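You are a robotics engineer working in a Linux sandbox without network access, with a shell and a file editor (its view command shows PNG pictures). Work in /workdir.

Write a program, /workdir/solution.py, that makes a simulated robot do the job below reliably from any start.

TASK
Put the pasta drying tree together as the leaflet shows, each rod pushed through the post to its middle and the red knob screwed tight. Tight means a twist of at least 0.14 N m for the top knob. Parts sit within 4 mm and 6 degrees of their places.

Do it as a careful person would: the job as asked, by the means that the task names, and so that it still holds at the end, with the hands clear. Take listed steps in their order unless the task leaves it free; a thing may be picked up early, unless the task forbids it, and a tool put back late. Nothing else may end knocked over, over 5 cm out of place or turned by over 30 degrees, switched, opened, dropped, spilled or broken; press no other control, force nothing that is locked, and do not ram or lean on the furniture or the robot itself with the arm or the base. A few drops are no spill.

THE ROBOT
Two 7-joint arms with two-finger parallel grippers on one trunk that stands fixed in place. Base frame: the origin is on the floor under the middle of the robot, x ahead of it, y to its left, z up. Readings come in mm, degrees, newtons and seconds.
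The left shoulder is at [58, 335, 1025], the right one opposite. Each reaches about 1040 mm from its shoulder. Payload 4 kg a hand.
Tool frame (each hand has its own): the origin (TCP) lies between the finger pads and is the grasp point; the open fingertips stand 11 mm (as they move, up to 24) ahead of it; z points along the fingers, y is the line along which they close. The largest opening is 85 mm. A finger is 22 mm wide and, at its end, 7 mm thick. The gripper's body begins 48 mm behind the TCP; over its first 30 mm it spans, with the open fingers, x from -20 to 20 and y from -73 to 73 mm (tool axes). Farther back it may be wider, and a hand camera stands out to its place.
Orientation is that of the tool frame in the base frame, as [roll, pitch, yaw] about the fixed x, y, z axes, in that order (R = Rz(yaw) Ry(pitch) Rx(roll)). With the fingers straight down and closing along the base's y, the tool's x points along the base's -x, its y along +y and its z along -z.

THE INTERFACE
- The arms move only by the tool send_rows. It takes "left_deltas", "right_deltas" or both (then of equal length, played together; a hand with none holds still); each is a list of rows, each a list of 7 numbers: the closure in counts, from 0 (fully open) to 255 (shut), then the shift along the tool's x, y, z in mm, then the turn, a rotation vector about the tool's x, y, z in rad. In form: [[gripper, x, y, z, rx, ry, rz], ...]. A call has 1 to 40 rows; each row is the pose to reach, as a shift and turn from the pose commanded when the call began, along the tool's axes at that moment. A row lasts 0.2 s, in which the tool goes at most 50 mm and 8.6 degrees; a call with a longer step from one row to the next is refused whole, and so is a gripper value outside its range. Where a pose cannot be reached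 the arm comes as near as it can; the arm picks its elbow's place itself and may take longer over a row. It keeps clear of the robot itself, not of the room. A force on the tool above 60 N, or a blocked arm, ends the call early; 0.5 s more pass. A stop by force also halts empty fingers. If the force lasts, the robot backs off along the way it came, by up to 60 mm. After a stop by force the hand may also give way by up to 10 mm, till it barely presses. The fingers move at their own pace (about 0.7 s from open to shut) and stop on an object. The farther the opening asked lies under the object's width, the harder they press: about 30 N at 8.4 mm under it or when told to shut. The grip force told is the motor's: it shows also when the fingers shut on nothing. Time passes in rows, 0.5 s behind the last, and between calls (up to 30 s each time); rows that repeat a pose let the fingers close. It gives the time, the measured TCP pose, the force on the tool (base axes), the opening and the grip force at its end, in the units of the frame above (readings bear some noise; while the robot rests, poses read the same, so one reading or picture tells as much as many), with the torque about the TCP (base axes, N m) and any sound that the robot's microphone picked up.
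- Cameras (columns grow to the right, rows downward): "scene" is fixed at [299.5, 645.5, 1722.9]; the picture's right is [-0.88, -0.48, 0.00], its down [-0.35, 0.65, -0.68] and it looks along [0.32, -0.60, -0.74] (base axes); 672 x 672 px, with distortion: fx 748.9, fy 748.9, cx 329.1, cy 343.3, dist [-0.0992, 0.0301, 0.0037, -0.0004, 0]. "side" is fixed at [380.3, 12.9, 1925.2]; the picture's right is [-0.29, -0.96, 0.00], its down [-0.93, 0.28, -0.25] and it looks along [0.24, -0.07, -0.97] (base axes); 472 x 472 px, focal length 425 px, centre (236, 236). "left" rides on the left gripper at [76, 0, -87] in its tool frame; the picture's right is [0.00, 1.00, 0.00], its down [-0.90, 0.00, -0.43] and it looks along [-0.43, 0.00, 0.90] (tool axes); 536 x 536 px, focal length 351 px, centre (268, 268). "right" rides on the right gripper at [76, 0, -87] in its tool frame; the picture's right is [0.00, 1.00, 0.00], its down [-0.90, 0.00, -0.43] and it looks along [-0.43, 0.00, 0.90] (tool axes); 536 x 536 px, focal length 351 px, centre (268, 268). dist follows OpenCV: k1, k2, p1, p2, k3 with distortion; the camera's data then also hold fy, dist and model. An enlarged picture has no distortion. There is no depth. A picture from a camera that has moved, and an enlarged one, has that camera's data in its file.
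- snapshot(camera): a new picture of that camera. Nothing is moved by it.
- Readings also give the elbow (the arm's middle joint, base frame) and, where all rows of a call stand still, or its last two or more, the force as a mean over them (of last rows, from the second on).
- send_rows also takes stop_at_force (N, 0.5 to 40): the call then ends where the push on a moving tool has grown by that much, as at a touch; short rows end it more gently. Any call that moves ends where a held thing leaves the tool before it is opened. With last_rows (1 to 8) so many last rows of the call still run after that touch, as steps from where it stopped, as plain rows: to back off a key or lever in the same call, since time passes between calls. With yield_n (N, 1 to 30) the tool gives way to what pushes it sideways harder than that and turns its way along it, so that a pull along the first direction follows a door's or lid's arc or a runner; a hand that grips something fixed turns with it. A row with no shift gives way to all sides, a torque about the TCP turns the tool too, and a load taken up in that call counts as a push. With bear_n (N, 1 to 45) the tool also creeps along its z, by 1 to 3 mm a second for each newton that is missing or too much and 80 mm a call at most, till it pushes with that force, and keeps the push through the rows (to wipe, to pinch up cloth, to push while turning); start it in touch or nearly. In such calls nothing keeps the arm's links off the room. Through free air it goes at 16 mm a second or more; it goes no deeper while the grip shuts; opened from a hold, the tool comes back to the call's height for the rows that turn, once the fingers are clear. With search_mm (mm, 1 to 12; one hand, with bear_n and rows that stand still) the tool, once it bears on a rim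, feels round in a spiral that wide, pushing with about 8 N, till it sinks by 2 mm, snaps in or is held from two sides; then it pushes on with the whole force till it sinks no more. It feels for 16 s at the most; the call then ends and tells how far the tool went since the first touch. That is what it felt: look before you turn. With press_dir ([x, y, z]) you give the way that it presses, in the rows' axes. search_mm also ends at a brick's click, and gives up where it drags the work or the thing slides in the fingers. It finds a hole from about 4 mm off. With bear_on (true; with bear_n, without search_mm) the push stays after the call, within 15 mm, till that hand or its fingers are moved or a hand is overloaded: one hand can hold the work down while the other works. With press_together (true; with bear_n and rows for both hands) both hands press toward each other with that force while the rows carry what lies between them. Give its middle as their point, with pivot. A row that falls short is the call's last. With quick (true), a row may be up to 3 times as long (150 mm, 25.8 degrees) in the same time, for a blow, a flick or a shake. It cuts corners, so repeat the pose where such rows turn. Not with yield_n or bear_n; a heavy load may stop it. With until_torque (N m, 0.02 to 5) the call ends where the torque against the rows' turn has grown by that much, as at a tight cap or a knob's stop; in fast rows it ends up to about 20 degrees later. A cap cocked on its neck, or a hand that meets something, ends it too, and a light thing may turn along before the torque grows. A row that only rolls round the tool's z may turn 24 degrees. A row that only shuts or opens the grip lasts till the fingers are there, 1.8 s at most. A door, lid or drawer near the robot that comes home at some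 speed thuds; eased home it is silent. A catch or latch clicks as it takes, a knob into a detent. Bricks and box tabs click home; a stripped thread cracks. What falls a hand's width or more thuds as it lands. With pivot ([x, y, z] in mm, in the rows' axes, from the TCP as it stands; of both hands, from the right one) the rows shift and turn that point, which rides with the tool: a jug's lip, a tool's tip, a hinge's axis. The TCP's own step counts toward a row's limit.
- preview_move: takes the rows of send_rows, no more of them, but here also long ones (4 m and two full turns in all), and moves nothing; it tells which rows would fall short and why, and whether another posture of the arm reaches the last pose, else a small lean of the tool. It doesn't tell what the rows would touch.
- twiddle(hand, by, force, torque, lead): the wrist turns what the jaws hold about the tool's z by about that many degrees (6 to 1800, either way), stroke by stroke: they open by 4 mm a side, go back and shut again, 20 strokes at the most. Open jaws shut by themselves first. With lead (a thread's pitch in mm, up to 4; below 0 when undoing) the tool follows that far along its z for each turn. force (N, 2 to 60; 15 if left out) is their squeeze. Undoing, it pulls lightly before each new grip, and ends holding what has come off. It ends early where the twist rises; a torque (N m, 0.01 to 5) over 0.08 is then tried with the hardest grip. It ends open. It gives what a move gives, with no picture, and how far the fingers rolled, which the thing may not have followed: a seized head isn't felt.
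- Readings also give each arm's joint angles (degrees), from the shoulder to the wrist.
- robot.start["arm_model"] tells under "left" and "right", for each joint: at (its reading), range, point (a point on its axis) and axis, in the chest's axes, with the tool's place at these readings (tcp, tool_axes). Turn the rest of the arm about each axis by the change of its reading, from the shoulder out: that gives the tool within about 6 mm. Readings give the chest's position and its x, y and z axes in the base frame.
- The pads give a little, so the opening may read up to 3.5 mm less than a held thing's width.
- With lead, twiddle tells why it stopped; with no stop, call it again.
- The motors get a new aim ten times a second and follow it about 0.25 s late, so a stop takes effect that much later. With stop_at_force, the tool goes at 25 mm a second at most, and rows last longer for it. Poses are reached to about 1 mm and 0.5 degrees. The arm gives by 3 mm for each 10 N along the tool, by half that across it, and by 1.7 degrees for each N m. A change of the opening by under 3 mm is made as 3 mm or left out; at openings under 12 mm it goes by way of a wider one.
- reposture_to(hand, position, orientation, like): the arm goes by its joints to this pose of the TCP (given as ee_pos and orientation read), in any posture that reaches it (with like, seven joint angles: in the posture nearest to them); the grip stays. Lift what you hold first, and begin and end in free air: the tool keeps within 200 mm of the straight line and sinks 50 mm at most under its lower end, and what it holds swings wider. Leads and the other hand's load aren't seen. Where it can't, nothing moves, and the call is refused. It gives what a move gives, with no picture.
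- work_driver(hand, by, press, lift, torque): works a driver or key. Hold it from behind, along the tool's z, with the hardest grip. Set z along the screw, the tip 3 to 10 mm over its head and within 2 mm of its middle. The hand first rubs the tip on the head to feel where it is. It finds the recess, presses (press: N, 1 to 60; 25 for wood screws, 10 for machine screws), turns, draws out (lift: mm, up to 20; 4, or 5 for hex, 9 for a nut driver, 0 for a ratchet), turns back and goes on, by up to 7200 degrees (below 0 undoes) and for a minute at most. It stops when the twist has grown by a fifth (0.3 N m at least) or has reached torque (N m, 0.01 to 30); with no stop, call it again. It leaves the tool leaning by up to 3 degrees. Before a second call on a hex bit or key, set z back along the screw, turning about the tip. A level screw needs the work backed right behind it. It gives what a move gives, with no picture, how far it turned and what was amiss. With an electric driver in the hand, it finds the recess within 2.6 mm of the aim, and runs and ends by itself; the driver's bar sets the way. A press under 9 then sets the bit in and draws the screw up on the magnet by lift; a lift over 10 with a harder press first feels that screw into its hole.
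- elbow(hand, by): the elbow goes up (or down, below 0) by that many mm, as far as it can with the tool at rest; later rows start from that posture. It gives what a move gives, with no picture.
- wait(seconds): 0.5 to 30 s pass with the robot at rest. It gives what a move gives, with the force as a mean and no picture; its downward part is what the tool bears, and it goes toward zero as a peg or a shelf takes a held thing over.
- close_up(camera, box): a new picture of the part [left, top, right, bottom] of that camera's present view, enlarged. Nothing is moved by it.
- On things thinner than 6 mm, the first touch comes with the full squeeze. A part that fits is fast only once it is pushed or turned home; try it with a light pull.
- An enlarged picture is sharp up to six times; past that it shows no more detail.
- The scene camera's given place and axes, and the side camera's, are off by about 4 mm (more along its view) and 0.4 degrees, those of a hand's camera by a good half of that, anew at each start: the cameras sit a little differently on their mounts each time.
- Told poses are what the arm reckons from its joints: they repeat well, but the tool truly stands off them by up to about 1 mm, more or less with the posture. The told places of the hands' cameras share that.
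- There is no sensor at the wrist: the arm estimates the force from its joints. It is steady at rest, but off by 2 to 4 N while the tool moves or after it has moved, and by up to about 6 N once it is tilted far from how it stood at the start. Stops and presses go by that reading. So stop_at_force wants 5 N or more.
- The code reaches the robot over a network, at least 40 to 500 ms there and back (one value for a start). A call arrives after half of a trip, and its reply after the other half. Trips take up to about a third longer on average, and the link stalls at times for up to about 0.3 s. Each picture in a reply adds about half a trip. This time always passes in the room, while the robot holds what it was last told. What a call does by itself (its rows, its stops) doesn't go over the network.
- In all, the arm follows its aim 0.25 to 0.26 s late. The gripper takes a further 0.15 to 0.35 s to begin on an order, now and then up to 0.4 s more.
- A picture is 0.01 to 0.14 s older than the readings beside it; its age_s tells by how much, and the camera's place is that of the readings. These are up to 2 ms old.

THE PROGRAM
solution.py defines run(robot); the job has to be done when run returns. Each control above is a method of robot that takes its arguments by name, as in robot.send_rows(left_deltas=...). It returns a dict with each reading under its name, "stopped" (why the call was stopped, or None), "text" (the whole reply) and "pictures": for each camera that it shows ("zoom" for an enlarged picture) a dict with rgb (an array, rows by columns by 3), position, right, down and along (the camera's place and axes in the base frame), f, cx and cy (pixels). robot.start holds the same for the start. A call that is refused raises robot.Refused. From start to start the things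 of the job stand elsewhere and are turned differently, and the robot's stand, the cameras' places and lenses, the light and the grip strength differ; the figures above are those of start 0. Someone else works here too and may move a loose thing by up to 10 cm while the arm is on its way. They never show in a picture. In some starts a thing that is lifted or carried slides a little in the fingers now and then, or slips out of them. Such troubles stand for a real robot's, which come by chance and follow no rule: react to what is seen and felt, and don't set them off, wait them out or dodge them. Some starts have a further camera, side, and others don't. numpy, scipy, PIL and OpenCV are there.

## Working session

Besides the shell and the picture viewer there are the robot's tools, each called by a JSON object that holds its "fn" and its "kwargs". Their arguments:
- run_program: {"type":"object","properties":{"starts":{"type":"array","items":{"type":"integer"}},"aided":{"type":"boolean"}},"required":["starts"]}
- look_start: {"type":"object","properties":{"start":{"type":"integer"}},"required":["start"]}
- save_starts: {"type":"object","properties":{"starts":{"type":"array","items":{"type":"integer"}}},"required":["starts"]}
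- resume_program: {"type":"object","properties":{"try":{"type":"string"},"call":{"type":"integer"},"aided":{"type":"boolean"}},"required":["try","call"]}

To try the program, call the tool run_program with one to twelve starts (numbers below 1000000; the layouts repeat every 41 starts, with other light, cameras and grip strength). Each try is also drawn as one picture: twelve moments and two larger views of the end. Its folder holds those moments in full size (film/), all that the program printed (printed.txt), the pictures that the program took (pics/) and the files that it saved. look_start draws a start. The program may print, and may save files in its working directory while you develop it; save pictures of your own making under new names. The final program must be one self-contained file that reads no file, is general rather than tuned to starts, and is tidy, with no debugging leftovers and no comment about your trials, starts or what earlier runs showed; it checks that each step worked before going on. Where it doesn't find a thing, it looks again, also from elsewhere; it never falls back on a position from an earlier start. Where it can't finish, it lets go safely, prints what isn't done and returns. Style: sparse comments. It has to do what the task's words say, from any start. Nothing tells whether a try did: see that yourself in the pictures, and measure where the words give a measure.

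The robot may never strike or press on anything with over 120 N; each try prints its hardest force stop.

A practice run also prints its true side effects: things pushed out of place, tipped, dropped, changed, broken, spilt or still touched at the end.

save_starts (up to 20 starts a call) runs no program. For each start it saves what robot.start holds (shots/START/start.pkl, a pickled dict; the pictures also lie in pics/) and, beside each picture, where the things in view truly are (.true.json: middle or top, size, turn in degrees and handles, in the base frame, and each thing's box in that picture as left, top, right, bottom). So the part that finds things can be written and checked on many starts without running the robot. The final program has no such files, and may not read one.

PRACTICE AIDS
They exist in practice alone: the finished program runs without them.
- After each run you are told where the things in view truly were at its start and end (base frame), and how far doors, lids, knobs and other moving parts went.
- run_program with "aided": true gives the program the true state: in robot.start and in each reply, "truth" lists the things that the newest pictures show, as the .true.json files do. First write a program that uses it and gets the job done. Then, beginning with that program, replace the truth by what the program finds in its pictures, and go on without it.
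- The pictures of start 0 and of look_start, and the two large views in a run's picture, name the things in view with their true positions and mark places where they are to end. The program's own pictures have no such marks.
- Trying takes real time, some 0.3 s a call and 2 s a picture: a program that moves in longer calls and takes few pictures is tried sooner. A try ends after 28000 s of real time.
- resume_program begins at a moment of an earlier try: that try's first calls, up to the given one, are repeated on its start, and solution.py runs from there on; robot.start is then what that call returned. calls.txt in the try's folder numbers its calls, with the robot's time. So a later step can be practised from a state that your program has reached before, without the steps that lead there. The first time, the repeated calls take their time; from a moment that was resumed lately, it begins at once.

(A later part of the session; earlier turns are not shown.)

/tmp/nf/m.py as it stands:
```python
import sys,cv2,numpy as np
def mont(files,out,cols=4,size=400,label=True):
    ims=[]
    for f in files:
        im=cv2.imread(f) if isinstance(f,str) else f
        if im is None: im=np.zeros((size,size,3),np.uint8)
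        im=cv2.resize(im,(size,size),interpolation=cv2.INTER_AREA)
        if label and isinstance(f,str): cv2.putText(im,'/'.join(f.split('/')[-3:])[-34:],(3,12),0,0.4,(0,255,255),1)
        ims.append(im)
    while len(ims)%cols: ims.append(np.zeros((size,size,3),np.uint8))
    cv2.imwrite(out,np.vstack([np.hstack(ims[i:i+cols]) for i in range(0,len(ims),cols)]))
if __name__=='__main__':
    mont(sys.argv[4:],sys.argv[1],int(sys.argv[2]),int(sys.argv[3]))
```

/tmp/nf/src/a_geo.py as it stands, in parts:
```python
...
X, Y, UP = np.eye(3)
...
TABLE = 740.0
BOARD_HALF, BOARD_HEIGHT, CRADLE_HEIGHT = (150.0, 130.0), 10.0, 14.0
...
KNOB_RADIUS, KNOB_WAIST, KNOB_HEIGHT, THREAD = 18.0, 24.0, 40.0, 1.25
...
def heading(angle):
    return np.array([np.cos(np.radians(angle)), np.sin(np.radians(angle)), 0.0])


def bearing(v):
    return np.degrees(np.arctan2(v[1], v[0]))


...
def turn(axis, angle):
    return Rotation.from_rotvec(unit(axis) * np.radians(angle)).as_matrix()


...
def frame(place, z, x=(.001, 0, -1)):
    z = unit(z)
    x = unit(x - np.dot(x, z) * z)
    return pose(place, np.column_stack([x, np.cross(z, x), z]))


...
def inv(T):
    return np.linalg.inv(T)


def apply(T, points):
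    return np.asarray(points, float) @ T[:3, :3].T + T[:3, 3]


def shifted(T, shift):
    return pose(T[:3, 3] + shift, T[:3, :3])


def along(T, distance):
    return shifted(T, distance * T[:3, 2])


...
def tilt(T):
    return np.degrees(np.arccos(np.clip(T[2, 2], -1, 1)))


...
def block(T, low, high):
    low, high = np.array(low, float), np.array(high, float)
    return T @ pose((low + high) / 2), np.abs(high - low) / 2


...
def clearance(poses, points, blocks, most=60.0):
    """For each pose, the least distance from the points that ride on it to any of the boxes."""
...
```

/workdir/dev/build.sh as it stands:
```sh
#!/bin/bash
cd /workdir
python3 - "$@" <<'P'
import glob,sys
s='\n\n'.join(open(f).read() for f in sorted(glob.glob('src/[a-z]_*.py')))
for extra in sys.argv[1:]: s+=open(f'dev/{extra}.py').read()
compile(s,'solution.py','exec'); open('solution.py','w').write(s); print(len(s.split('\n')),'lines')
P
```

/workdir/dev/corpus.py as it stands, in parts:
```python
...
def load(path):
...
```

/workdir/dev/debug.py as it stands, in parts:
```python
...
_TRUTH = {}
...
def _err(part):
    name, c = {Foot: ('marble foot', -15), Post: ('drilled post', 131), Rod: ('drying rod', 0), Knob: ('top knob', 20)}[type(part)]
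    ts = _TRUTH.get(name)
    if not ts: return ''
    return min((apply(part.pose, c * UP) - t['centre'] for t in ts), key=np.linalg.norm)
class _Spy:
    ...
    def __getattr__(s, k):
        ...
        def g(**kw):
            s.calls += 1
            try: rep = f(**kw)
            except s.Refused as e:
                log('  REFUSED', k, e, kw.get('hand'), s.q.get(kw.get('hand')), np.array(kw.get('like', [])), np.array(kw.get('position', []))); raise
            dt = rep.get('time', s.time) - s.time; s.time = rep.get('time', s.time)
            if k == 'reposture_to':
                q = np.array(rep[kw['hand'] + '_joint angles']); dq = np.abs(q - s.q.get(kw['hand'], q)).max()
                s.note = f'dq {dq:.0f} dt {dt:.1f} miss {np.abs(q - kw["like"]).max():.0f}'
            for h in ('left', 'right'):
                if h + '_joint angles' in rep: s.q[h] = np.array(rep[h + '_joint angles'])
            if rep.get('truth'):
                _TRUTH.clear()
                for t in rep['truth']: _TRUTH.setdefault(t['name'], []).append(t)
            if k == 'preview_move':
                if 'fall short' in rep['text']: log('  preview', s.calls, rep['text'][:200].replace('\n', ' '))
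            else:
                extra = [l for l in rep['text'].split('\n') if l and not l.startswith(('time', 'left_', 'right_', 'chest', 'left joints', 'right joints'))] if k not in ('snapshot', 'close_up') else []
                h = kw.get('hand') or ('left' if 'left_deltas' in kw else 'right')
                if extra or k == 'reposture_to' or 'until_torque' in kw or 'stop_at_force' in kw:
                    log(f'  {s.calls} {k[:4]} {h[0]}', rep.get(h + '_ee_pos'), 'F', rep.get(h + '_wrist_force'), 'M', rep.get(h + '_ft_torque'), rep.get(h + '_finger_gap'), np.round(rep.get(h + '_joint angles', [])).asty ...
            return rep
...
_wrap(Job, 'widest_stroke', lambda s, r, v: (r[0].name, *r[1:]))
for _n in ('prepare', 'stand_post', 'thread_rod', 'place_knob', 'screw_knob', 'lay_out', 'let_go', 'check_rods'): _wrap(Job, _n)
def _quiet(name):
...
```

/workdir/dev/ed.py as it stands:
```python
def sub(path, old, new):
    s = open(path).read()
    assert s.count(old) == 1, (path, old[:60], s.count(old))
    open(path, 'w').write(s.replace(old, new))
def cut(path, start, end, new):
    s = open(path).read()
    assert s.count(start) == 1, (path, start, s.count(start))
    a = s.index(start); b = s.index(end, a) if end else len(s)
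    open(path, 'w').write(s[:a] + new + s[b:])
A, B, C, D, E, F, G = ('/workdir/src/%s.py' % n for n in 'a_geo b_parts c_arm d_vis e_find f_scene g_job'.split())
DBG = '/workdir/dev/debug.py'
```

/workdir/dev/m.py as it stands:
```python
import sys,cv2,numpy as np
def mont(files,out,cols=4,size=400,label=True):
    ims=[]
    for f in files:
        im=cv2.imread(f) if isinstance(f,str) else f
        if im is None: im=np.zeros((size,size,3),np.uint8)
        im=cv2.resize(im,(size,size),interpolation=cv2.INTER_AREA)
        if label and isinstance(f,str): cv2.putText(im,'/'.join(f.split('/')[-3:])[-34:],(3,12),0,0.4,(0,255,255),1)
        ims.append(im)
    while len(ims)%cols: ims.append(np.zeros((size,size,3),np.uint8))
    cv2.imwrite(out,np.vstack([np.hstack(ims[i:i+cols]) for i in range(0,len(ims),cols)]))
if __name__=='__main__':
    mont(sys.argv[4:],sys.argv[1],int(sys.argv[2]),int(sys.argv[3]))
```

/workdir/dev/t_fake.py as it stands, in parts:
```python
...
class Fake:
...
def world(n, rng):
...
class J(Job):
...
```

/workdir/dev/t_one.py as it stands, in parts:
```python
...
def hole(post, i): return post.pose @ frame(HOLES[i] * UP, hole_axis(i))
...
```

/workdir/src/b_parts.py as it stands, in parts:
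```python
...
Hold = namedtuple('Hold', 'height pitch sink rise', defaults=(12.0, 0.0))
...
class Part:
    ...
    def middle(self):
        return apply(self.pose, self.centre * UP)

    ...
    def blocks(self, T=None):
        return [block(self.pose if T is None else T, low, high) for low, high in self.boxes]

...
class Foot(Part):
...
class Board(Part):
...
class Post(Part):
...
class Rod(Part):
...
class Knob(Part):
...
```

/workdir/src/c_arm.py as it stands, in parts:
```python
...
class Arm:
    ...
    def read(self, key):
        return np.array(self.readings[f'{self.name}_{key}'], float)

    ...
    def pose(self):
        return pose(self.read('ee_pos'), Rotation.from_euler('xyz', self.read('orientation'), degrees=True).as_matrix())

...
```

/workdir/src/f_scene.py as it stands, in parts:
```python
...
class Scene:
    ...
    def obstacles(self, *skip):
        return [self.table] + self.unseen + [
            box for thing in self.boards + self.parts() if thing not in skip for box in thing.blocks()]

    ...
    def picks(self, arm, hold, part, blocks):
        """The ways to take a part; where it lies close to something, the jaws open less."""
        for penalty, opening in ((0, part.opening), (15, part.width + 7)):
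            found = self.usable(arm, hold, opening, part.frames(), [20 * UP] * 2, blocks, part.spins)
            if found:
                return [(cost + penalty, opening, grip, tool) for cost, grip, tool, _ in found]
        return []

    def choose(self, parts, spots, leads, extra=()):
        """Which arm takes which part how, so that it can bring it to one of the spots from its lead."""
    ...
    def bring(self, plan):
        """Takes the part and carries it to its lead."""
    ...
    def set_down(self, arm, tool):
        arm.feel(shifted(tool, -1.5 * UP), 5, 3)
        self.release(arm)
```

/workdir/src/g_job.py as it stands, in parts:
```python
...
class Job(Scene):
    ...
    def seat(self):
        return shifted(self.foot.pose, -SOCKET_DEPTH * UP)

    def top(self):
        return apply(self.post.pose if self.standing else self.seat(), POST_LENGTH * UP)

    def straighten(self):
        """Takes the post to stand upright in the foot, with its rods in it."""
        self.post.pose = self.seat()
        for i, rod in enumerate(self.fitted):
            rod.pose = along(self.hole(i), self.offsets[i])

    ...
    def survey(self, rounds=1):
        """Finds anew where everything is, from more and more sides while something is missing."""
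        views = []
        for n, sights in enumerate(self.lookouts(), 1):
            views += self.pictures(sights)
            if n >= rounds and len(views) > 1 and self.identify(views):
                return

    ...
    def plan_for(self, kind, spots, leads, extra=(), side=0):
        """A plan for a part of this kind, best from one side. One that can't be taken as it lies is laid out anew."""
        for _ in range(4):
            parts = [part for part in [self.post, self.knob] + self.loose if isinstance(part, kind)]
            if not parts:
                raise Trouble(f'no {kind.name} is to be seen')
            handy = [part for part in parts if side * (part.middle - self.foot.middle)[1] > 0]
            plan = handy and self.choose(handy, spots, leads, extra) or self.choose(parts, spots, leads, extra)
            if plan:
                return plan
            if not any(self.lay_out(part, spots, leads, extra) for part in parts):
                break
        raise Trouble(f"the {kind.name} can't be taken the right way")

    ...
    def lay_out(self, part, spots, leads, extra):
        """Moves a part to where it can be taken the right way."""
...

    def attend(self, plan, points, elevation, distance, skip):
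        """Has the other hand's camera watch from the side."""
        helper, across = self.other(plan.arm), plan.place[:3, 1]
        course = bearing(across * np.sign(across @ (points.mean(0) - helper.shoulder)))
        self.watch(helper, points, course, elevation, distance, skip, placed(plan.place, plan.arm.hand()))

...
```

```bash
cd /workdir/dev && python3 - <<'P'
from ed import *
s = open(B).read()
s += '''

class Lump(Knob):
    """The knob taken any way round, just to get it out into the open."""
    centre, width, opening = 0.0, 39.0, 56.0
    boxes = [((-22, -22, -16), (22, 22, 18))]
    holds = [Hold(1, pitch, 15) for pitch in (35, 25, 45, 55, 70, 18)]

    def __init__(self, knob):
        super().__init__(pose(knob.middle))
        self.inner = inv(self.pose) @ knob.pose

    def outline(self, eye):
        edges = super().outline(apply(inv(self.inner), eye))
        return np.hstack([apply(self.inner, edges[:, :3]), edges[:, 3:] @ self.inner[:3, :3].T])
'''
open(B, 'w').write(s)
P
cat > t_under.py <<'P'
import sys
src=open('t_fake.py').read().split('for n in map(int')[0]
exec(src)
tally = collections.Counter()
for k in range(int(sys.argv[1]), int(sys.argv[2])):
    rng = np.random.default_rng(k); n = k % 20
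    r = Fake(n); job = J(r); W = job.W = list(world(n, rng)); t0 = time.process_time()
    job.foot, job.boards, job.post = W[0], W[1], W[3]; x, y = job.foot.middle[:2]
    job.unseen = [block(pose((0, y, 0)), (max(x + 200, 900), -330, 0), (x + 500, 330, TABLE + 290))]
    job.standing = True; job.straighten(); job.loose = []; job.fitted = [Rod(job.hole(j)) for j in range(8)]; job.offsets = [0] * 8
    while True:
        place = job.foot.middle * [1, 1, 0] + heading(rng.uniform(0, 360)) * rng.uniform(95, 190) + 758 * UP
        over = any((np.abs(apply(inv(b.pose), place)[:2]) < np.array(BOARD_HALF) - 3).all() for b in W[1]); place[2] += 10 * over
        knob = Knob(along(frame(place, turn(UP, rng.uniform(0, 360)) @ turn(Y, 71) @ UP), -22))
        pts = apply(knob.pose, np.vstack(Knob.rims))
        if place[0] > 580 and clearance([pose()], pts, job.foot.blocks() + [b for t in W[1] for b in t.blocks()[int(over):]])[0] > 0: break
    job.knob = knob; spots, leads = [pose(job.top() + 7 * UP)], [35 * UP]
    gap = clearance([pose()], pts, job.foot.blocks())[0]
    if job.choose([knob], spots, leads): res = 'direct'
    elif any(job.picks(arm, hold, knob, job.obstacles(knob)) for arm in job.arms for hold in Knob.holds): res = 'pick'
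    else:
        lump = job.knob = Lump(knob)
        res = 'lump' if any(job.picks(arm, hold, lump, job.obstacles(lump)) for arm in job.arms for hold in Lump.holds) else 'none'
        print(k, res, job.foot.middle[:2], (place - job.foot.middle)[:2].round(), 'in foot', apply(inv(job.foot.pose), place)[:2].round(), 'axis', round(bearing(knob.axis)), f'gap {gap:.0f}', flush=True)
    tally[res] += 1
print(tally)
P
(timeout 560 python3 t_under.py 0 60 > /tmp/u1.txt & timeout 560 python3 t_under.py 60 120 > /tmp/u2.txt; wait); cat /tmp/u1.txt /tmp/u2.txt
```

```text
5 none [689. -41.] [124.  44.] in foot [  79. -105.] axis 147 gap 5
7 lump [719.  58.] [ 135. -102.] in foot [ -10. -168.] axis 81 gap 60
8 none [664. -14.] [125. -10.] in foot [104. -70.] axis -76 gap 4
10 lump [714.  -6.] [-108.   -9.] in foot [-16. 107.] axis -112 gap 9
11 none [ 652. -100.] [-17. 107.] in foot [  5. 108.] axis -76 gap 9
12 lump [735. -51.] [-69.  95.] in foot [-27. 114.] axis -119 gap 13
15 lump [654. -17.] [  51. -117.] in foot [ -80. -100.] axis 16 gap 5
18 none [686.  57.] [146. -28.] in foot [ 102. -108.] axis -128 gap 13
19 none [ 650. -146.] [108. -54.] in foot [  52. -109.] axis 22 gap 12
20 lump [676. -66.] [160. -14.] in foot [139. -81.] axis 162 gap 39
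22 none [731. -10.] [ 52. -85.] in foot [  -3. -100.] axis -160 gap 1
25 none [689. -41.] [116.   0.] in foot [112. -29.] axis 132 gap 12
27 lump [719.  58.] [154. -71.] in foot [   7. -170.] axis 4 gap 60
29 lump [698. -95.] [  36. -149.] in foot [  25. -152.] axis -6 gap 54
33 none [688.  61.] [115. -45.] in foot [  59. -108.] axis -24 gap 3
35 none [654. -17.] [144. -94.] in foot [  77. -154.] axis -34 gap 49
41 lump [735. -43.] [  12. -106.] in foot [-105.  -20.] axis -62 gap 0
42 lump [731. -10.] [156. 105.] in foot [ 152. -110.] axis -86 gap 52
43 lump [711.  64.] [-12. 134.] in foot [109.  80.] axis 162 gap 10
44 lump [ 787. -152.] [ 92. 150.] in foot [119. 130.] axis 59 gap 28
48 none [664. -14.] [81. 63.] in foot [103.   5.] axis 171 gap 2
55 none [654. -17.] [ 96. -33.] in foot [  -7. -101.] axis 177 gap 2
56 none [700.  48.] [187.  20.] in foot [  96. -162.] axis -99 gap 60
57 lump [ 729. -111.] [-86.  68.] in foot [ 19. 108.] axis 155 gap 4
58 none [686.  57.] [ 86. -81.] in foot [  38. -112.] axis 75 gap 11
59 lump [ 650. -146.] [ 43. 102.] in foot [107.  27.] axis 2 gap 4
Counter({'direct': 31, 'none': 13, 'lump': 13, 'pick': 3})
60 none [676. -66.] [132.  -7.] in foot [112. -71.] axis 115 gap 14
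63 none [711.  64.] [ 34. 106.] in foot [103.  41.] axis 132 gap 6
66 lump [693. -59.] [ -13. -116.] in foot [-117.   -1.] axis 120 gap 16
70 none [714.  -6.] [169.   3.] in foot [142. -93.] axis 84 gap 39
71 lump [ 652. -100.] [  47. -122.] in foot [  -4. -131.] axis 113 gap 31
72 none [735. -51.] [117.   5.] in foot [  34. -112.] axis 41 gap 10
76 none [700.  48.] [159. -15.] in foot [  34. -156.] axis -100 gap 59
77 none [ 729. -111.] [110.  70.] in foot [103. -80.] axis -75 gap 2
78 none [686.  57.] [124. -73.] in foot [  53. -134.] axis -59 gap 29
83 none [711.  64.] [149.  43.] in foot [151. -33.] axis 111 gap 54
84 lump [ 787. -152.] [135. -98.] in foot [ -34. -163.] axis -42 gap 58
87 lump [719.  58.] [-102.   49.] in foot [-25. 110.] axis -166 gap 8
88 none [664. -14.] [-45. 105.] in foot [ -9. 114.] axis 22 gap 17
91 lump [ 652. -100.] [146. -92.] in foot [  92. -146.] axis 105 gap 47
92 none [735. -51.] [114.  59.] in foot [115. -58.] axis 120 gap 15
93 none [688.  61.] [188. -27.] in foot [ -22. -189.] axis 54 gap 60
95 lump [654. -17.] [100. -60.] in foot [  20. -115.] axis 137 gap 15
96 none [700.  48.] [176. -44.] in foot [  33. -178.] axis 84 gap 60
98 none [686.  57.] [110.  66.] in foot [  76. -103.] axis 101 gap 4
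99 none [ 650. -146.] [107. -50.] in foot [  39. -112.] axis 111 gap 12
103 none [711.  64.] [ 66. -82.] in foot [  19. -103.] axis 104 gap 4
106 none [693. -59.] [103.  27.] in foot [  30. -102.] axis 167 gap 3
107 lump [719.  58.] [ 15. 115.] in foot [106.  48.] axis 15 gap 2
108 lump [664. -14.] [  6. 102.] in foot [101.  17.] axis 172 gap 2
110 lump [714.  -6.] [ -31. -100.] in foot [-102.   20.] axis 160 gap 3
112 lump [735. -51.] [  95. -142.] in foot [  68. -157.] axis 6 gap 59
115 none [654. -17.] [66. 91.] in foot [111. -18.] axis 165 gap 12
116 lump [700.  48.] [ 133. -130.] in foot [  93. -161.] axis -18 gap 59
117 lump [ 729. -111.] [ 83. 128.] in foot [141. -57.] axis 130 gap 39
118 none [686.  57.] [112. -46.] in foot [ -34. -117.] axis 78 gap 19
119 lump [ 650. -146.] [147.  16.] in foot [  26. -146.] axis -8 gap 41
Counter({'direct': 24, 'none': 18, 'lump': 13, 'pick': 5})
```

```bash
cd /workdir && python3 - <<'P'
import json,glob
for n in range(24):
    try: ts=json.load(open(f'shots/{n}/pics/000_scene.true.json'))['things']
    except: continue
    f=[t for t in ts if 'foot' in t['name']][0]; l=[t for t in ts if 'leaflet' in t['name']]; b=[t['centre'][0] for t in ts if 'board' in t['name']]
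    if l: print(n,f['centre'][:2],b,{k:v for k,v in l[0].items() if k not in('name','box')})
P
```

```text
(no output)
```

```bash
cd /workdir && python3 - <<'P'
import glob,pickle,os
for r in sorted(glob.glob('runs/03[2-7]*')):
    for f in sorted(glob.glob(r+'/d*.pkl')):
        d=pickle.load(open(f,'rb'))['truth']
        if 'leaflet' in d and 'marble foot' in d:
            print(r[5:],d['marble foot'][0]['centre'][:2],[d[k][0]['centre'][0] for k in d if 'board' in k],{k:v for k,v in d['leaflet'][0].items() if k not in('name','box')}); break
P
```

```text
032_start57 [700.0, 48.0] [701.0, 693.0] {'centre': [980.0, -10.0, 873.0], 'size': [420.0, 193.0, 265.0], 'yaw': -92.0, 'tilt': 0, 'foot_top_z': [740.0, 1005.0]}
032_start82 [676.0, -66.0] [690.0, 682.0] {'centre': [1008.0, -14.0, 873.0], 'size': [420.0, 193.0, 265.0], 'yaw': -86.0, 'tilt': 0, 'foot_top_z': [740.0, 1005.0]}
032_start83 [735.0, -43.0] [697.0, 682.0] {'centre': [1047.0, -52.0, 873.0], 'size': [420.0, 193.0, 265.0], 'yaw': -90.0, 'tilt': 0, 'foot_top_z': [740.0, 1005.0]}
032_start86 [787.0, -152.0] [726.0, 743.0] {'centre': [1085.0, -201.0, 873.0], 'size': [420.0, 193.0, 265.0], 'yaw': -89.0, 'tilt': 0, 'foot_top_z': [740.0, 1005.0]}
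033_start84 [731.0, -10.0] [724.0, 727.0] {'centre': [1071.0, 2.0, 873.0], 'size': [420.0, 193.0, 265.0], 'yaw': -93.0, 'tilt': 0, 'foot_top_z': [740.0, 1005.0]}
033_start85 [711.0, 64.0] [726.0, 753.0] {'centre': [1065.0, 72.0, 873.0], 'size': [420.0, 193.0, 265.0], 'yaw': -95.0, 'tilt': 0, 'foot_top_z': [740.0, 1005.0]}
033_start87 [689.0, -41.0] [707.0, 690.0] {'centre': [1039.0, -97.0, 873.0], 'size': [420.0, 193.0, 265.0], 'yaw': -104.0, 'tilt': 0, 'foot_top_z': [740.0, 1005.0]}
033_start88 [693.0, -59.0] [724.0, 742.0] {'centre': [1085.0, -36.0, 873.0], 'size': [420.0, 193.0, 265.0], 'yaw': -91.0, 'tilt': 0, 'foot_top_z': [740.0, 1005.0]}
034_start87 [689.0, -41.0] [707.0, 690.0] {'centre': [1039.0, -97.0, 873.0], 'size': [420.0, 193.0, 265.0], 'yaw': -104.0, 'tilt': 0, 'foot_top_z': [740.0, 1005.0]}
034_start90 [664.0, -14.0] [701.0, 681.0] {'centre': [1050.0, -108.0, 873.0], 'size': [420.0, 193.0, 265.0], 'yaw': -90.0, 'tilt': 0, 'foot_top_z': [740.0, 1005.0]}
034_start91 [698.0, -95.0] [689.0, 678.0] {'centre': [1033.0, -55.0, 873.0], 'size': [420.0, 193.0, 265.0], 'yaw': -82.0, 'tilt': 0, 'foot_top_z': [740.0, 1005.0]}
037_start20 [630.0, 12.0] [689.0, 691.0] {'centre': [986.0, 19.0, 873.0], 'size': [420.0, 193.0, 265.0], 'yaw': -85.0, 'tilt': 0, 'foot_top_z': [740.0, 1005.0]}
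037_start21 [748.0, -6.0] [750.0, 747.0] {'centre': [1093.0, 39.0, 873.0], 'size': [420.0, 193.0, 265.0], 'yaw': -92.0, 'tilt': 0, 'foot_top_z': [740.0, 1005.0]}
037_start22 [689.0, 51.0] [734.0, 742.0] {'centre': [1077.0, -6.0, 873.0], 'size': [420.0, 193.0, 265.0], 'yaw': -76.0, 'tilt': 0, 'foot_top_z': [740.0, 1005.0]}
```

```bash
cd /workdir/dev && python3 - <<'P'
from ed import *
sub(B, "    holds = [Hold(1, pitch, 15) for pitch in (35, 25, 45, 55, 70, 18)]\n", "    holds = [Hold(1, pitch, sink) for sink in (12, 17) for pitch in (35, 25, 45, 55, 70, 18)]\n")
sub(G, """            if not any(self.lay_out(part, spots, leads, extra) for part in parts):
                break
""", """            if not (any(self.lay_out(part, spots, leads, extra) for part in parts) or kind is Knob and self.fetch_knob()):
                break
""")
sub(G, """    def attend(self, plan""", '''    def fetch_knob(self):
        """Takes the knob out of a corner any way round, and puts it down in the open."""
        lump = self.knob = Lump(self.knob)
        try:
            rests = [shifted(rest, KNOB_RADIUS * UP) for rest in self.rests(lump) if tilt(rest) < 1]
            plan = self.choose([lump], rests, [40 * UP] * len(rests))
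            if not plan:
                return False
            self.bring(plan)
            self.set_down(plan.arm, plan.place)
        finally:
            self.knob = None
        self.survey()
        return True

    def attend(self, plan''')
sub(DBG, "Knob: ('top knob', 20)}", "Knob: ('top knob', 20), Lump: ('top knob', 0)}")
sub(DBG, "'lay_out', 'let_go'", "'lay_out', 'fetch_knob', 'let_go'")
P
cat > t_l22.py <<'P'
import sys
exec(open('t_fake.py').read().split('for n in map(int')[0])
r = Fake(21); job = J(r)
job.foot = Foot(pose((688.7, 51.4, 770), turn(UP, 55))); job.boards = [Board(pose((742, 354, 750), turn(UP, 2))), Board(pose((734, -249, 750), turn(UP, 186)))]
job.unseen = [block(pose((0, 51, 0)), (915, -330, 0), (1200, 330, TABLE + 290))]
job.post = Post(job.seat()); job.standing = True; job.fitted = [Rod(pose()) for _ in range(8)]; job.offsets = [0.] * 8; job.straighten()
for yaw in (-91, 89):
    knob = Knob(along(frame((785.6, -22.7, 757.8), turn(UP, yaw) @ turn(Y, 71) @ UP), -22)); lump = job.knob = Lump(knob)
    rests = [shifted(rest, KNOB_RADIUS * UP) for rest in job.rests(lump) if tilt(rest) < 1]
    p = job.choose([lump], rests, [40 * UP] * len(rests)); print(p and (p.cost, p.arm.name, p.hold, p.opening, bearing(p.pick[:3, 2]), p.place[:3, 3]))
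P
python3 t_l22.py; cd ..; dev/build.sh debug; sed -n 352,364p runs/037_start22/calls.txt
```

```text
(np.float64(-49.80669763565111), 'right', Hold(height=1, pitch=35, sink=12, rise=0.0), 56.0, np.float64(75.0), array([ 612.13, -175.51,  775.88]))
(np.float64(-49.80669763565111), 'right', Hold(height=1, pitch=35, sink=12, rise=0.0), 56.0, np.float64(75.0), array([ 612.13, -175.51,  775.88]))
2155 lines
352 730.8 s send_rows
353 731.1 s close_up
354 732.0 s preview_move
355 733.3 s send_rows
356 733.8 s close_up
357 735.9 s send_rows
358 740.3 s reposture_to
359 740.7 s preview_move
360 742.7 s send_rows
361 743.1 s close_up
362 745.3 s send_rows
363 748.5 s reposture_to
364 748.9 s preview_move
```

```bash
cd /workdir && cat > dev/late.py <<'P'

# ---- practice only: begin with the rods already fitted
def _prep(self):
    self.foot = Foot(pose((688.7, 51.4, 770), turn(UP, 145))); self.boards = [Board(pose((742, 354, 750), turn(UP, 2))), Board(pose((734, -249, 750), turn(UP, 186)))]
    self.unseen = [block(pose((0, 51, 0)), (915, -330, 0), (1200, 330, TABLE + 290))]
    self.post = Post(self.seat()); self.standing = True; self.fitted = [Rod(pose()) for _ in range(8)]; self.offsets = [0.] * 8; self.straighten(); self.finished = 8
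    self.survey()
Job.prepare = _prep
Job.ready_knob = lambda s: None
Job.fit_rod = lambda s, i: None
P
dev/build.sh debug late
```

```text
2165 lines
```

{"fn": "resume_program", "kwargs": {"try": "037_start22", "call": 356, "aided": true}}

```text
start 22: the program crashed; ended at 773 s after 19 calls; force stops 0; side effects: none; picture: runs/038_start22/film.png
truly, at the start (base frame, mm): marble foot middle [689.0, 51.0, 755.0], turned 54.0 degrees; drilled post middle [746.0, 256.0, 766.0], turned -88.0 degrees; drying rod middle [738.0, 459.0, 769.0], turned -88.0 degrees; drying rod middle [740.0, 414.0, 769.0], turned -88.0 degrees; drying rod middle [741.0, 369.0, 769.0], turned -88.0 degrees; drying rod middle [743.0, 324.0, 769.0], turned -88.0 degrees; drying rod middle [745.0, -353.0, 769.0], turned -84.0 degrees; drying rod middle [740.0, -308.0, 769.0], turned -84.0 degrees; drying rod middle [736.0, -264.0, 769.0], turned -84.0 degrees; drying rod middle [731.0, -219.0, 769.0], turned -84.0 degrees; top knob middle [755.0, -122.0, 770.0], turned -125.0 degrees
truly, at the end (base frame, mm): marble foot middle [689.0, 51.0, 755.0], turned 54.0 degrees; drilled post middle [689.0, 51.0, 877.0], turned -126.0 degrees; drying rod middle [688.0, 52.0, 970.0], turned -125.0 degrees; drying rod middle [685.0, 54.0, 930.0], turned -126.0 degrees; drying rod middle [688.0, 52.0, 890.0], turned -126.0 degrees; drying rod middle [691.0, 50.0, 850.0], turned -127.0 degrees; drying rod middle [687.0, 48.0, 910.0], turned -36.0 degrees; drying rod middle [689.0, 52.0, 950.0], turned -35.0 degrees; drying rod middle [688.0, 49.0, 870.0], turned -37.0 degrees; drying rod middle [690.0, 52.0, 830.0], turned -37.0 degrees; top knob middle [786.0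, -21.0, 757.0], turned 179.0 degrees; rod board middle [734.0, -249.0, 755.0], turned -84.0 degrees; leaflet middle [1077.0, -6.0, 873.0], turned -76.0 degrees; post board middle [742.0, 354.0, 755.0], turned -88.0 degrees
Traceback (most recent call last):
  File "solution.py", line 2154, in run
    spy = _Spy(robot); _run(spy); print('time', spy.time, 'calls', spy.calls, 'cpu', round(_t.process_time()), 'MB', __import__('resource').getrusage(0).ru_maxrss // 1000)
                       ~~~~^^^^^
  File "solution.py", line 2001, in run
    step()
    ~~~~^^
  File "solution.py", line 2161, in _prep
    self.survey()
    ~~~~~~~~~~~^^
  File "solution.py", line 1504, in survey
    if n >= rounds and len(views) > 1 and self.identify(views):
                                          ~~~~~~~~~~~~~^^^^^^^
  File "solution.py", line 2070, in g
    try: r = f(self, *a, **k)
             ~^^^^^^^^^^^^^^^
  File "solution.py", line 1526, in identify
    self.locate_knob(views)
    ~~~~~~~~~~~~~~~~^^^^^^^
  File "solution.py", line 1566, in locate_knob
    self.knob = self.examine_knob(place)
                ~~~~~~~~~~~~~~~~~^^^^^^^
  File "solution.py", line 1581, in examine_knob
    views.append(self.look(arm, points))
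                 ~~~~~~~~~^^^^^^^^^^^^^
  File "solution.py", line 2082, in look
    v = _look(self, *a, **k); _views.append(v)
  File "solution.py", line 1284, in look
    lens = self.robot.start['pictures'][arm.name]
           ~~~~~~~~~~~~~~~~~~~~~~~~~~~~^^^^^^^^^^
KeyError: 'right'
```

```bash
cd /workdir && python3 - <<'P'
s=open('dev/late.py').read()
s=s.replace("    self.survey()\n","""    for h in ('left', 'right'):
        self.robot.start['pictures'][h] = self.robot.snapshot(camera=h)['pictures'][h]
    self.robot.snapshot(camera='scene'); print([t['centre'] for t in _TRUTH['drying rod']])
    self.survey()
    self.robot.snapshot(camera='scene'); print([t['centre'] for t in _TRUTH['drying rod']])
""")
open('dev/late.py','w').write(s)
P
dev/build.sh debug late
```

```text
2169 lines
```

{"fn": "resume_program", "kwargs": {"try": "037_start22", "call": 356, "aided": true}}

```text
start 22: the program ran to its end; ended at 1611 s after 438 calls; force stops 0; side effects: none; picture: runs/039_start22/film.png
truly, at the start (base frame, mm): marble foot middle [689.0, 51.0, 755.0], turned 54.0 degrees; drilled post middle [746.0, 256.0, 766.0], turned -88.0 degrees; drying rod middle [738.0, 459.0, 769.0], turned -88.0 degrees; drying rod middle [740.0, 414.0, 769.0], turned -88.0 degrees; drying rod middle [741.0, 369.0, 769.0], turned -88.0 degrees; drying rod middle [743.0, 324.0, 769.0], turned -88.0 degrees; drying rod middle [745.0, -353.0, 769.0], turned -84.0 degrees; drying rod middle [740.0, -308.0, 769.0], turned -84.0 degrees; drying rod middle [736.0, -264.0, 769.0], turned -84.0 degrees; drying rod middle [731.0, -219.0, 769.0], turned -84.0 degrees; top knob middle [755.0, -122.0, 770.0], turned -125.0 degrees
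truly, at the end (base frame, mm): marble foot middle [689.0, 52.0, 755.0], turned 54.0 degrees; drilled post middle [689.0, 51.0, 877.0], turned -126.0 degrees; drying rod middle [687.0, 52.0, 970.0], turned -126.0 degrees; drying rod middle [689.0, 51.0, 930.0], turned -126.0 degrees; drying rod middle [687.0, 53.0, 890.0], turned -125.0 degrees; drying rod middle [689.0, 52.0, 850.0], turned -126.0 degrees; drying rod middle [689.0, 51.0, 910.0], turned -36.0 degrees; drying rod middle [689.0, 51.0, 950.0], turned -37.0 degrees; drying rod middle [689.0, 51.0, 870.0], turned -35.0 degrees; drying rod middle [690.0, 52.0, 830.0], turned -37.0 degrees; top knob middle [689.0, 51.0, 1016.0], turned 171.0 degrees
[[688.0, 52.0, 970.0], [685.0, 54.0, 930.0], [688.0, 52.0, 890.0], [691.0, 50.0, 850.0], [687.0, 48.0, 910.0], [689.0, 52.0, 950.0], [688.0, 49.0, 870.0], [690.0, 52.0, 830.0]]
[[688.0, 52.0, 970.0], [685.0, 54.0, 930.0], [688.0, 52.0, 890.0], [691.0, 50.0, 850.0], [687.0, 48.0, 910.0], [689.0, 52.0, 950.0], [688.0, 49.0, 870.0], [690.0, 52.0, 830.0]]
screw the knob on: the knob slipped out of the right hand
check the rods: rod 6 isn't to be seen in the post
check the rods: rod 2 isn't to be seen in the post
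check the rods: rod 4 isn't to be seen in the post
The tree is put together.
time 1610.0 calls 438 cpu 47 MB 327
```

```bash
cd /workdir && grep -v '^  ' runs/039_start22/log.txt | grep -v -E '^(idle|foot_turned|watch)' | cut -c1-250
```

```text
identify call 34 t=796.1 cpu 3.1 True foot [689.7  51.2 770. ] 144 post [689.7  51.2 871. ] standing True loose 0 odd [] fitted 8 knob (array([785.2, -29.3, 763.8]), 131, array([-1.6, -9.6,  8.1]))
stand_post call 35 t=796.1 cpu 0.0 
lay_out call 35 t=796.1 cpu 12.6 
grasp call 44 t=826.4 cpu 0.1 [[70]] [-0.9 -7.7  6.8] gap 36.0
!! travel call 47 t=832.4: the knob slipped out of the right hand
!! fetch_knob call 47 t=832.4: the knob slipped out of the right hand
!! plan_for call 47 t=832.4: the knob slipped out of the right hand
!! place_knob call 47 t=832.4: the knob slipped out of the right hand
let_go call 48 t=834.1 cpu 0.0 
identify call 85 t=907.4 cpu 3.4 True foot [689.6  51.1 770. ] 145 post [689.6  51.1 871. ] standing True loose 0 odd [] fitted 8 knob (array([ 739.2, -189.3,  768.8]), 73, array([ 1.1, -1. ,  1.2]))
plan_for call 85 t=907.4 cpu 0.2 right Hold(height=24.0, pitch=35, sink=12.0, rise=0.0) cost -43 at [ 739.2 -189.3  768.8] pick -59/72 place 90/35 roll 0
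grasp call 96 t=931.7 cpu 0.2 [[100]] [-1.1  1.4  1.2] gap 35.1
gauge call 105 t=952.7 cpu 0.4 [[70, 80], [95, 93]] base [ 1.1 -0.7  0.1] held [-0.3 -0.8  0.8] grip [-0.3  0.3 -2.   0.7  1.4  0. ] basetilt 0.2
gauge call 108 t=956.5 cpu 0.4 [[78, 48], [97, 88]] base [ 1.8 -1.7 -0.4] held [ 0.2 -0.7  0.6] grip [-0.2  0.5 -0.9  1.   1.6  0. ] basetilt 0.6
gauge call 113 t=963.6 cpu 0.4 [[75, 44], [97, 97]] base [ 2.9 -1.5 -0.7] held [-0.3 -1.3  1.4] grip [-0.5  0.8 -1.1  1.2  1.6 -0. ] basetilt 0.5
gauge call 118 t=969.7 cpu 0.4 [[75, 78], [96, 97]] base [ 0.7 -0.9  0.1] held [ 0.2 -1.1  0.3] grip [-0.3  0.9 -2.1  1.3  1.4 -0. ] basetilt 0.2
knob_gap call 123 t=980.1 cpu 0.1 [[99]] 7.444513897144179 [([690.0, 51.0, 1024.0], 171.0), ([690.0, 51.0, 877.0], -126.0)]
place_knob call 123 t=980.1 cpu 2.6 
widest_stroke call 123 t=980.1 cpu 0.0 ('left', Hold(height=24.0, pitch=55, sink=12.0, rise=0.0), np.int64(20), np.int64(-80))
knob_gap call 129 t=993.8 cpu 0.1 [[82]] 8.873508373311314 [([690.0, 51.0, 1024.0], 171.0), ([690.0, 51.0, 877.0], -126.0)]
knob_gap call 150 t=1040.8 cpu 0.1 [[84]] 7.607217837662962 [([689.0, 51.0, 1023.0], 71.0), ([689.0, 51.0, 877.0], -127.0)]
knob_gap call 167 t=1086.9 cpu 0.1 [[80]] 6.294035671404632 [([689.0, 51.0, 1022.0], 32.0), ([689.0, 51.0, 877.0], -126.0)]
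knob_gap call 184 t=1132.3 cpu 0.1 [[84]] 4.907370825961143 [([689.0, 51.0, 1020.0], -7.0), ([689.0, 51.0, 877.0], -126.0)]
knob_gap call 201 t=1177.6 cpu 0.1 [[79]] 3.5013957708675005 [([689.0, 51.0, 1019.0], -47.0), ([689.0, 51.0, 877.0], -126.0)]
knob_gap call 218 t=1223.7 cpu 0.1 [[83]] 2.0495859111718797 [([689.0, 51.0, 1018.0], -86.0), ([689.0, 51.0, 877.0], -126.0)]
knob_gap call 231 t=1258.2 cpu 0.1 [[84]] 1.2170160646365746 [([689.0, 51.0, 1017.0], -26.0), ([689.0, 51.0, 877.0], -126.0)]
knob_gap call 236 t=1270.2 cpu 0.1 [[80]] 0.9460380679521503 [([689.0, 51.0, 1016.0], -126.0), ([689.0, 51.0, 877.0], -126.0)]
knob_gap call 241 t=1282.5 cpu 0.1 [[98]] 1.1494661244748656 [([689.0, 51.0, 1016.0], 172.0), ([689.0, 51.0, 877.0], -126.0)]
knob_gap call 246 t=1290.6 cpu 0.1 [[90]] 0.6935563167711265 [([689.0, 51.0, 1016.0], 173.0), ([689.0, 51.0, 877.0], -125.0)]
knob_gap call 258 t=1304.9 cpu 0.1 [[92]] 0.8990351459414088 [([689.0, 51.0, 1016.0], 171.0), ([689.0, 51.0, 877.0], -126.0)]
screw_knob call 259 t=1308.0 cpu 2.0 
measure_rods call 263 t=1313.6 cpu 0.4 [[92]] [-0.9  0.   1.9  0.   3.5  0.  -0.2  0. ] [array([-2.9, -0.4,  1.3]), array([-2.8, -0.6,  1.4]), array([-2.7,  0. ,  1.3]), array([-2.3, -0.1,  1.5])]
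measure_rods call 266 t=1316.9 cpu 0.4 [[94]] [-0.9  0.   2.2  0.   3.8  0.   0.2  0. ] [array([-2.6, -0.3,  1.5]), array([-2.5, -0.8,  1.5]), array([-2.6, -0.1,  1.6]), array([-2.3, -0.4,  1.7])]
measure_rods call 269 t=1321.3 cpu 0.4 [[55]] [-0.9 -3.4  2.1  1.   3.7  3.9  0.   1.1] [array([ 1.6, -1.1,  0.8]), array([ 2.2, -1.1,  0.9]), array([ 1.7, -0.7,  1. ]), array([ 2. , -0.1,  1.3])]
measure_rods call 272 t=1324.5 cpu 0.4 [[92]] [-0.9 -2.3  2.1  2.2  3.7  5.2  0.   2. ] [array([1.7, 0.8, 1.6]), array([2.1, 0.5, 1.8]), array([1.4, 0.9, 1.9]), array([1.9, 1. , 2. ])]
shift_rod call 283 t=1345.5 cpu 0.4 1
shift_rod call 292 t=1360.4 cpu 0.4 4
shift_rod call 304 t=1381.7 cpu 0.4 5
measure_rods call 309 t=1389.9 cpu 0.4 [[94]] [-0.7 -0.9  2.1  1.6  0.5 -0.7  0.   1.6] [array([-3.3, -0.7,  1.4]), array([-3. , -0. ,  1.3]), array([-2.8, -0.9,  1.4]), array([-2.7, -0.6,  1.5])]
measure_rods call 312 t=1393.1 cpu 0.4 [[94]] [-0.7 -0.9  2.3  1.6  0.7 -0.7  0.3  1.6] [array([-2.8, -0.7,  1.6]), array([-2.7, -0. ,  1.6]), array([-2.5, -1. ,  1.7]), array([-2.4, -0.6,  1.8])]
!! measure_rods call 315 t=1396.4: rod 6 isn't to be seen in the post
!! check_rods call 315 t=1396.4: rod 6 isn't to be seen in the post
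let_go call 315 t=1396.4 cpu 0.0 
identify call 330 t=1426.1 cpu 1.8 True foot [689.5  51.4 770. ] 144 post [689.5  51.4 871. ] standing True loose 0 odd [] fitted 8 knob (array([ 691.3,   55. , 1019.1]), 1, array([2.3, 4. , 1.1]))
measure_rods call 333 t=1433.2 cpu 0.4 [[95]] [-0.9 -1.3  2.2 -5.   0.6 -0.7 -0.   1.6] [array([-2.6, -0.6,  1.5]), array([-2.6, -0. ,  1.6]), array([-2.4, -0.9,  1.6]), array([-2.1, -0.5,  1.6])]
measure_rods call 336 t=1436.6 cpu 0.4 [[90]] [-0.6 -1.3  2.4 -5.   0.7 -0.7  0.3  1.6] [array([-2.8, -0.9,  1.6]), array([-2.6, -0.3,  1.6]), array([-2.3, -1.2,  1.5]), array([-2.3, -0.8,  1.7])]
!! measure_rods call 339 t=1440.6: rod 2 isn't to be seen in the post
!! check_rods call 339 t=1440.6: rod 2 isn't to be seen in the post
let_go call 339 t=1440.6 cpu 0.0 
identify call 354 t=1469.5 cpu 1.6 True foot [689.4  51.4 770. ] 144 post [689.4  51.4 871. ] standing True loose 0 odd [] fitted 8 knob (array([ 691.3,   55. , 1019.1]), 1, array([2.3, 4. , 1.1]))
measure_rods call 357 t=1476.5 cpu 0.4 [[95]] [-0.8 -1.3  2.3 -5.   0.6 -0.7  0.1  1.6] [array([-2.7, -0.3,  1.6]), array([-2.5,  0. ,  1.3]), array([-2.4, -0.8,  1.6]), array([-2.3, -0.4,  1.8])]
measure_rods call 360 t=1479.8 cpu 0.4 [[91]] [-0.5 -1.3  2.5 -5.   0.8 -0.7  0.3  1.6] [array([-2.9, -0.8,  1.5]), array([-2.8, -0.2,  1.5]), array([-2.5, -1.1,  1.6]), array([-2.5, -0.7,  1.8])]
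!! measure_rods call 363 t=1483.8: rod 4 isn't to be seen in the post
!! check_rods call 363 t=1483.8: rod 4 isn't to be seen in the post
let_go call 363 t=1483.8 cpu 0.0 
identify call 394 t=1540.6 cpu 3.2 True foot [689.2  51.5 770. ] 144 post [689.2  51.5 871. ] standing True loose 0 odd [] fitted 8 knob (array([ 691.3,   55. , 1019.1]), 1, array([2.3, 4. , 1.1]))
measure_rods call 397 t=1546.8 cpu 0.4 [[95]] [-0.8 -1.6  2.2 -5.   0.6 -0.7  0.1  1.6] [array([-2.7, -0.4,  1.2]), array([-2.7,  0.2,  1.4]), array([-2.5, -0.7,  1.4]), array([-2.3, -0.3,  1.5])]
measure_rods call 400 t=1549.7 cpu 0.4 [[92]] [-0.6 -1.6  2.4 -5.   0.7 -0.7  0.3  1.6] [array([-3. , -0.5,  1.5]), array([-2.9,  0.1,  1.5]), array([-2.6, -0.8,  1.5]), array([-2.6, -0.5,  1.7])]
measure_rods call 404 t=1557.9 cpu 0.3 [[89]] [-0.7 -0.4  2.3  2.   0.6 -0.1  0.2  2.1] [array([2.1, 0.1, 1.7]), array([2. , 0.4, 1.9]), array([1.5, 0.9, 1.6]), array([1.7, 1.2, 2. ])]
measure_rods call 407 t=1561.1 cpu 0.4 [[89]] [-0.7 -0.5  2.3  2.   0.6  0.6  0.2  2.2] [array([2.2, 0.7, 1.9]), array([2.2, 1. , 1.9]), array([1. , 1.9, 1.8]), array([1.8, 1.8, 2. ])]
shift_rod call 418 t=1583.0 cpu 0.4 2
measure_rods call 421 t=1584.8 cpu 0.3 [[94]] [-0.8 -0.4  0.6  2.   0.5  0.3  0.1  2.1] [array([-3. , -0.2,  1.3]), array([-2.5, -0.6,  1.3]), array([-2.6, -0.6,  1.3]), array([-2.4, -0.3,  1.4])]
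measure_rods call 424 t=1587.5 cpu 0.4 [[83]] [-0.8 -0.4  0.5  2.   0.8  0.3  0.3  2.1] [array([-2.5, -0.7,  1.6]), array([-2.1, -0.9,  1.7]), array([-2.2, -1.2,  1.5]), array([-2.1, -0.7,  1.7])]
measure_rods call 427 t=1591.1 cpu 0.3 [[57]] [-0.8 -1.3  0.5  0.6  0.7 -3.2  0.2  0.6] [array([ 2.1, -1.5,  0.7]), array([ 2.6, -1.2,  0.8]), array([ 3.4, -1.8,  1.2]), array([ 2.5, -0.1,  1.2])]
measure_rods call 430 t=1593.9 cpu 0.3 [[93]] [-0.8 -0.6  0.5  1.2  0.7 -0.6  0.2  2.3] [array([ 1.7, -1.1,  0.8]), array([ 2.2, -1. ,  0.8]), array([ 1.5, -0.3,  1. ]), array([1.9, 1.4, 2. ])]
measure_rods call 433 t=1596.9 cpu 0.3 [[59]] [-0.8 -1.4  0.5  0.7  0.7 -1.1  0.2  2. ] [array([ 2. , -1.7,  1.2]), array([ 2.4, -1.2,  1.4]), array([ 1.5, -0.6,  1.2]), array([1.5, 1.2, 2.4])]
check_rods call 433 t=1596.9 cpu 4.4 
```

```bash
cd /workdir && ls runs/039_start22/v*rods*.jpg | tr '\n' ' '; f=($(ls runs/039_start22/v*rods*.jpg)); python3 dev/m.py /tmp/a.png 3 600 ${f[2]} ${f[3]} ${f[6]} ${f[9]} ${f[12]} ${f[15]}
```

```text
runs/039_start22/v038_rods.jpg runs/039_start22/v039_rods.jpg runs/039_start22/v040_rods.jpg runs/039_start22/v041_rods.jpg runs/039_start22/v042_rods.jpg runs/039_start22/v043_rods.jpg runs/039_start22/v044_rods.jpg runs/039_start22/v049_rods.jpg runs/039_start22/v050_rods.jpg runs/039_start22/v051_rods.jpg runs/039_start22/v056_rods.jpg runs/039_start22/v057_rods.jpg runs/039_start22/v058_rods.jpg runs/039_start22/v067_rods.jpg runs/039_start22/v068_rods.jpg runs/039_start22/v069_rods.jpg runs/039_start22/v070_rods.jpg runs/039_start22/v071_rods.jpg runs/039_start22/v072_rods.jpg runs/039_start22/v073_rods.jpg runs/039_start22/v074_rods.jpg runs/039_start22/v075_rods.jpg 
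```

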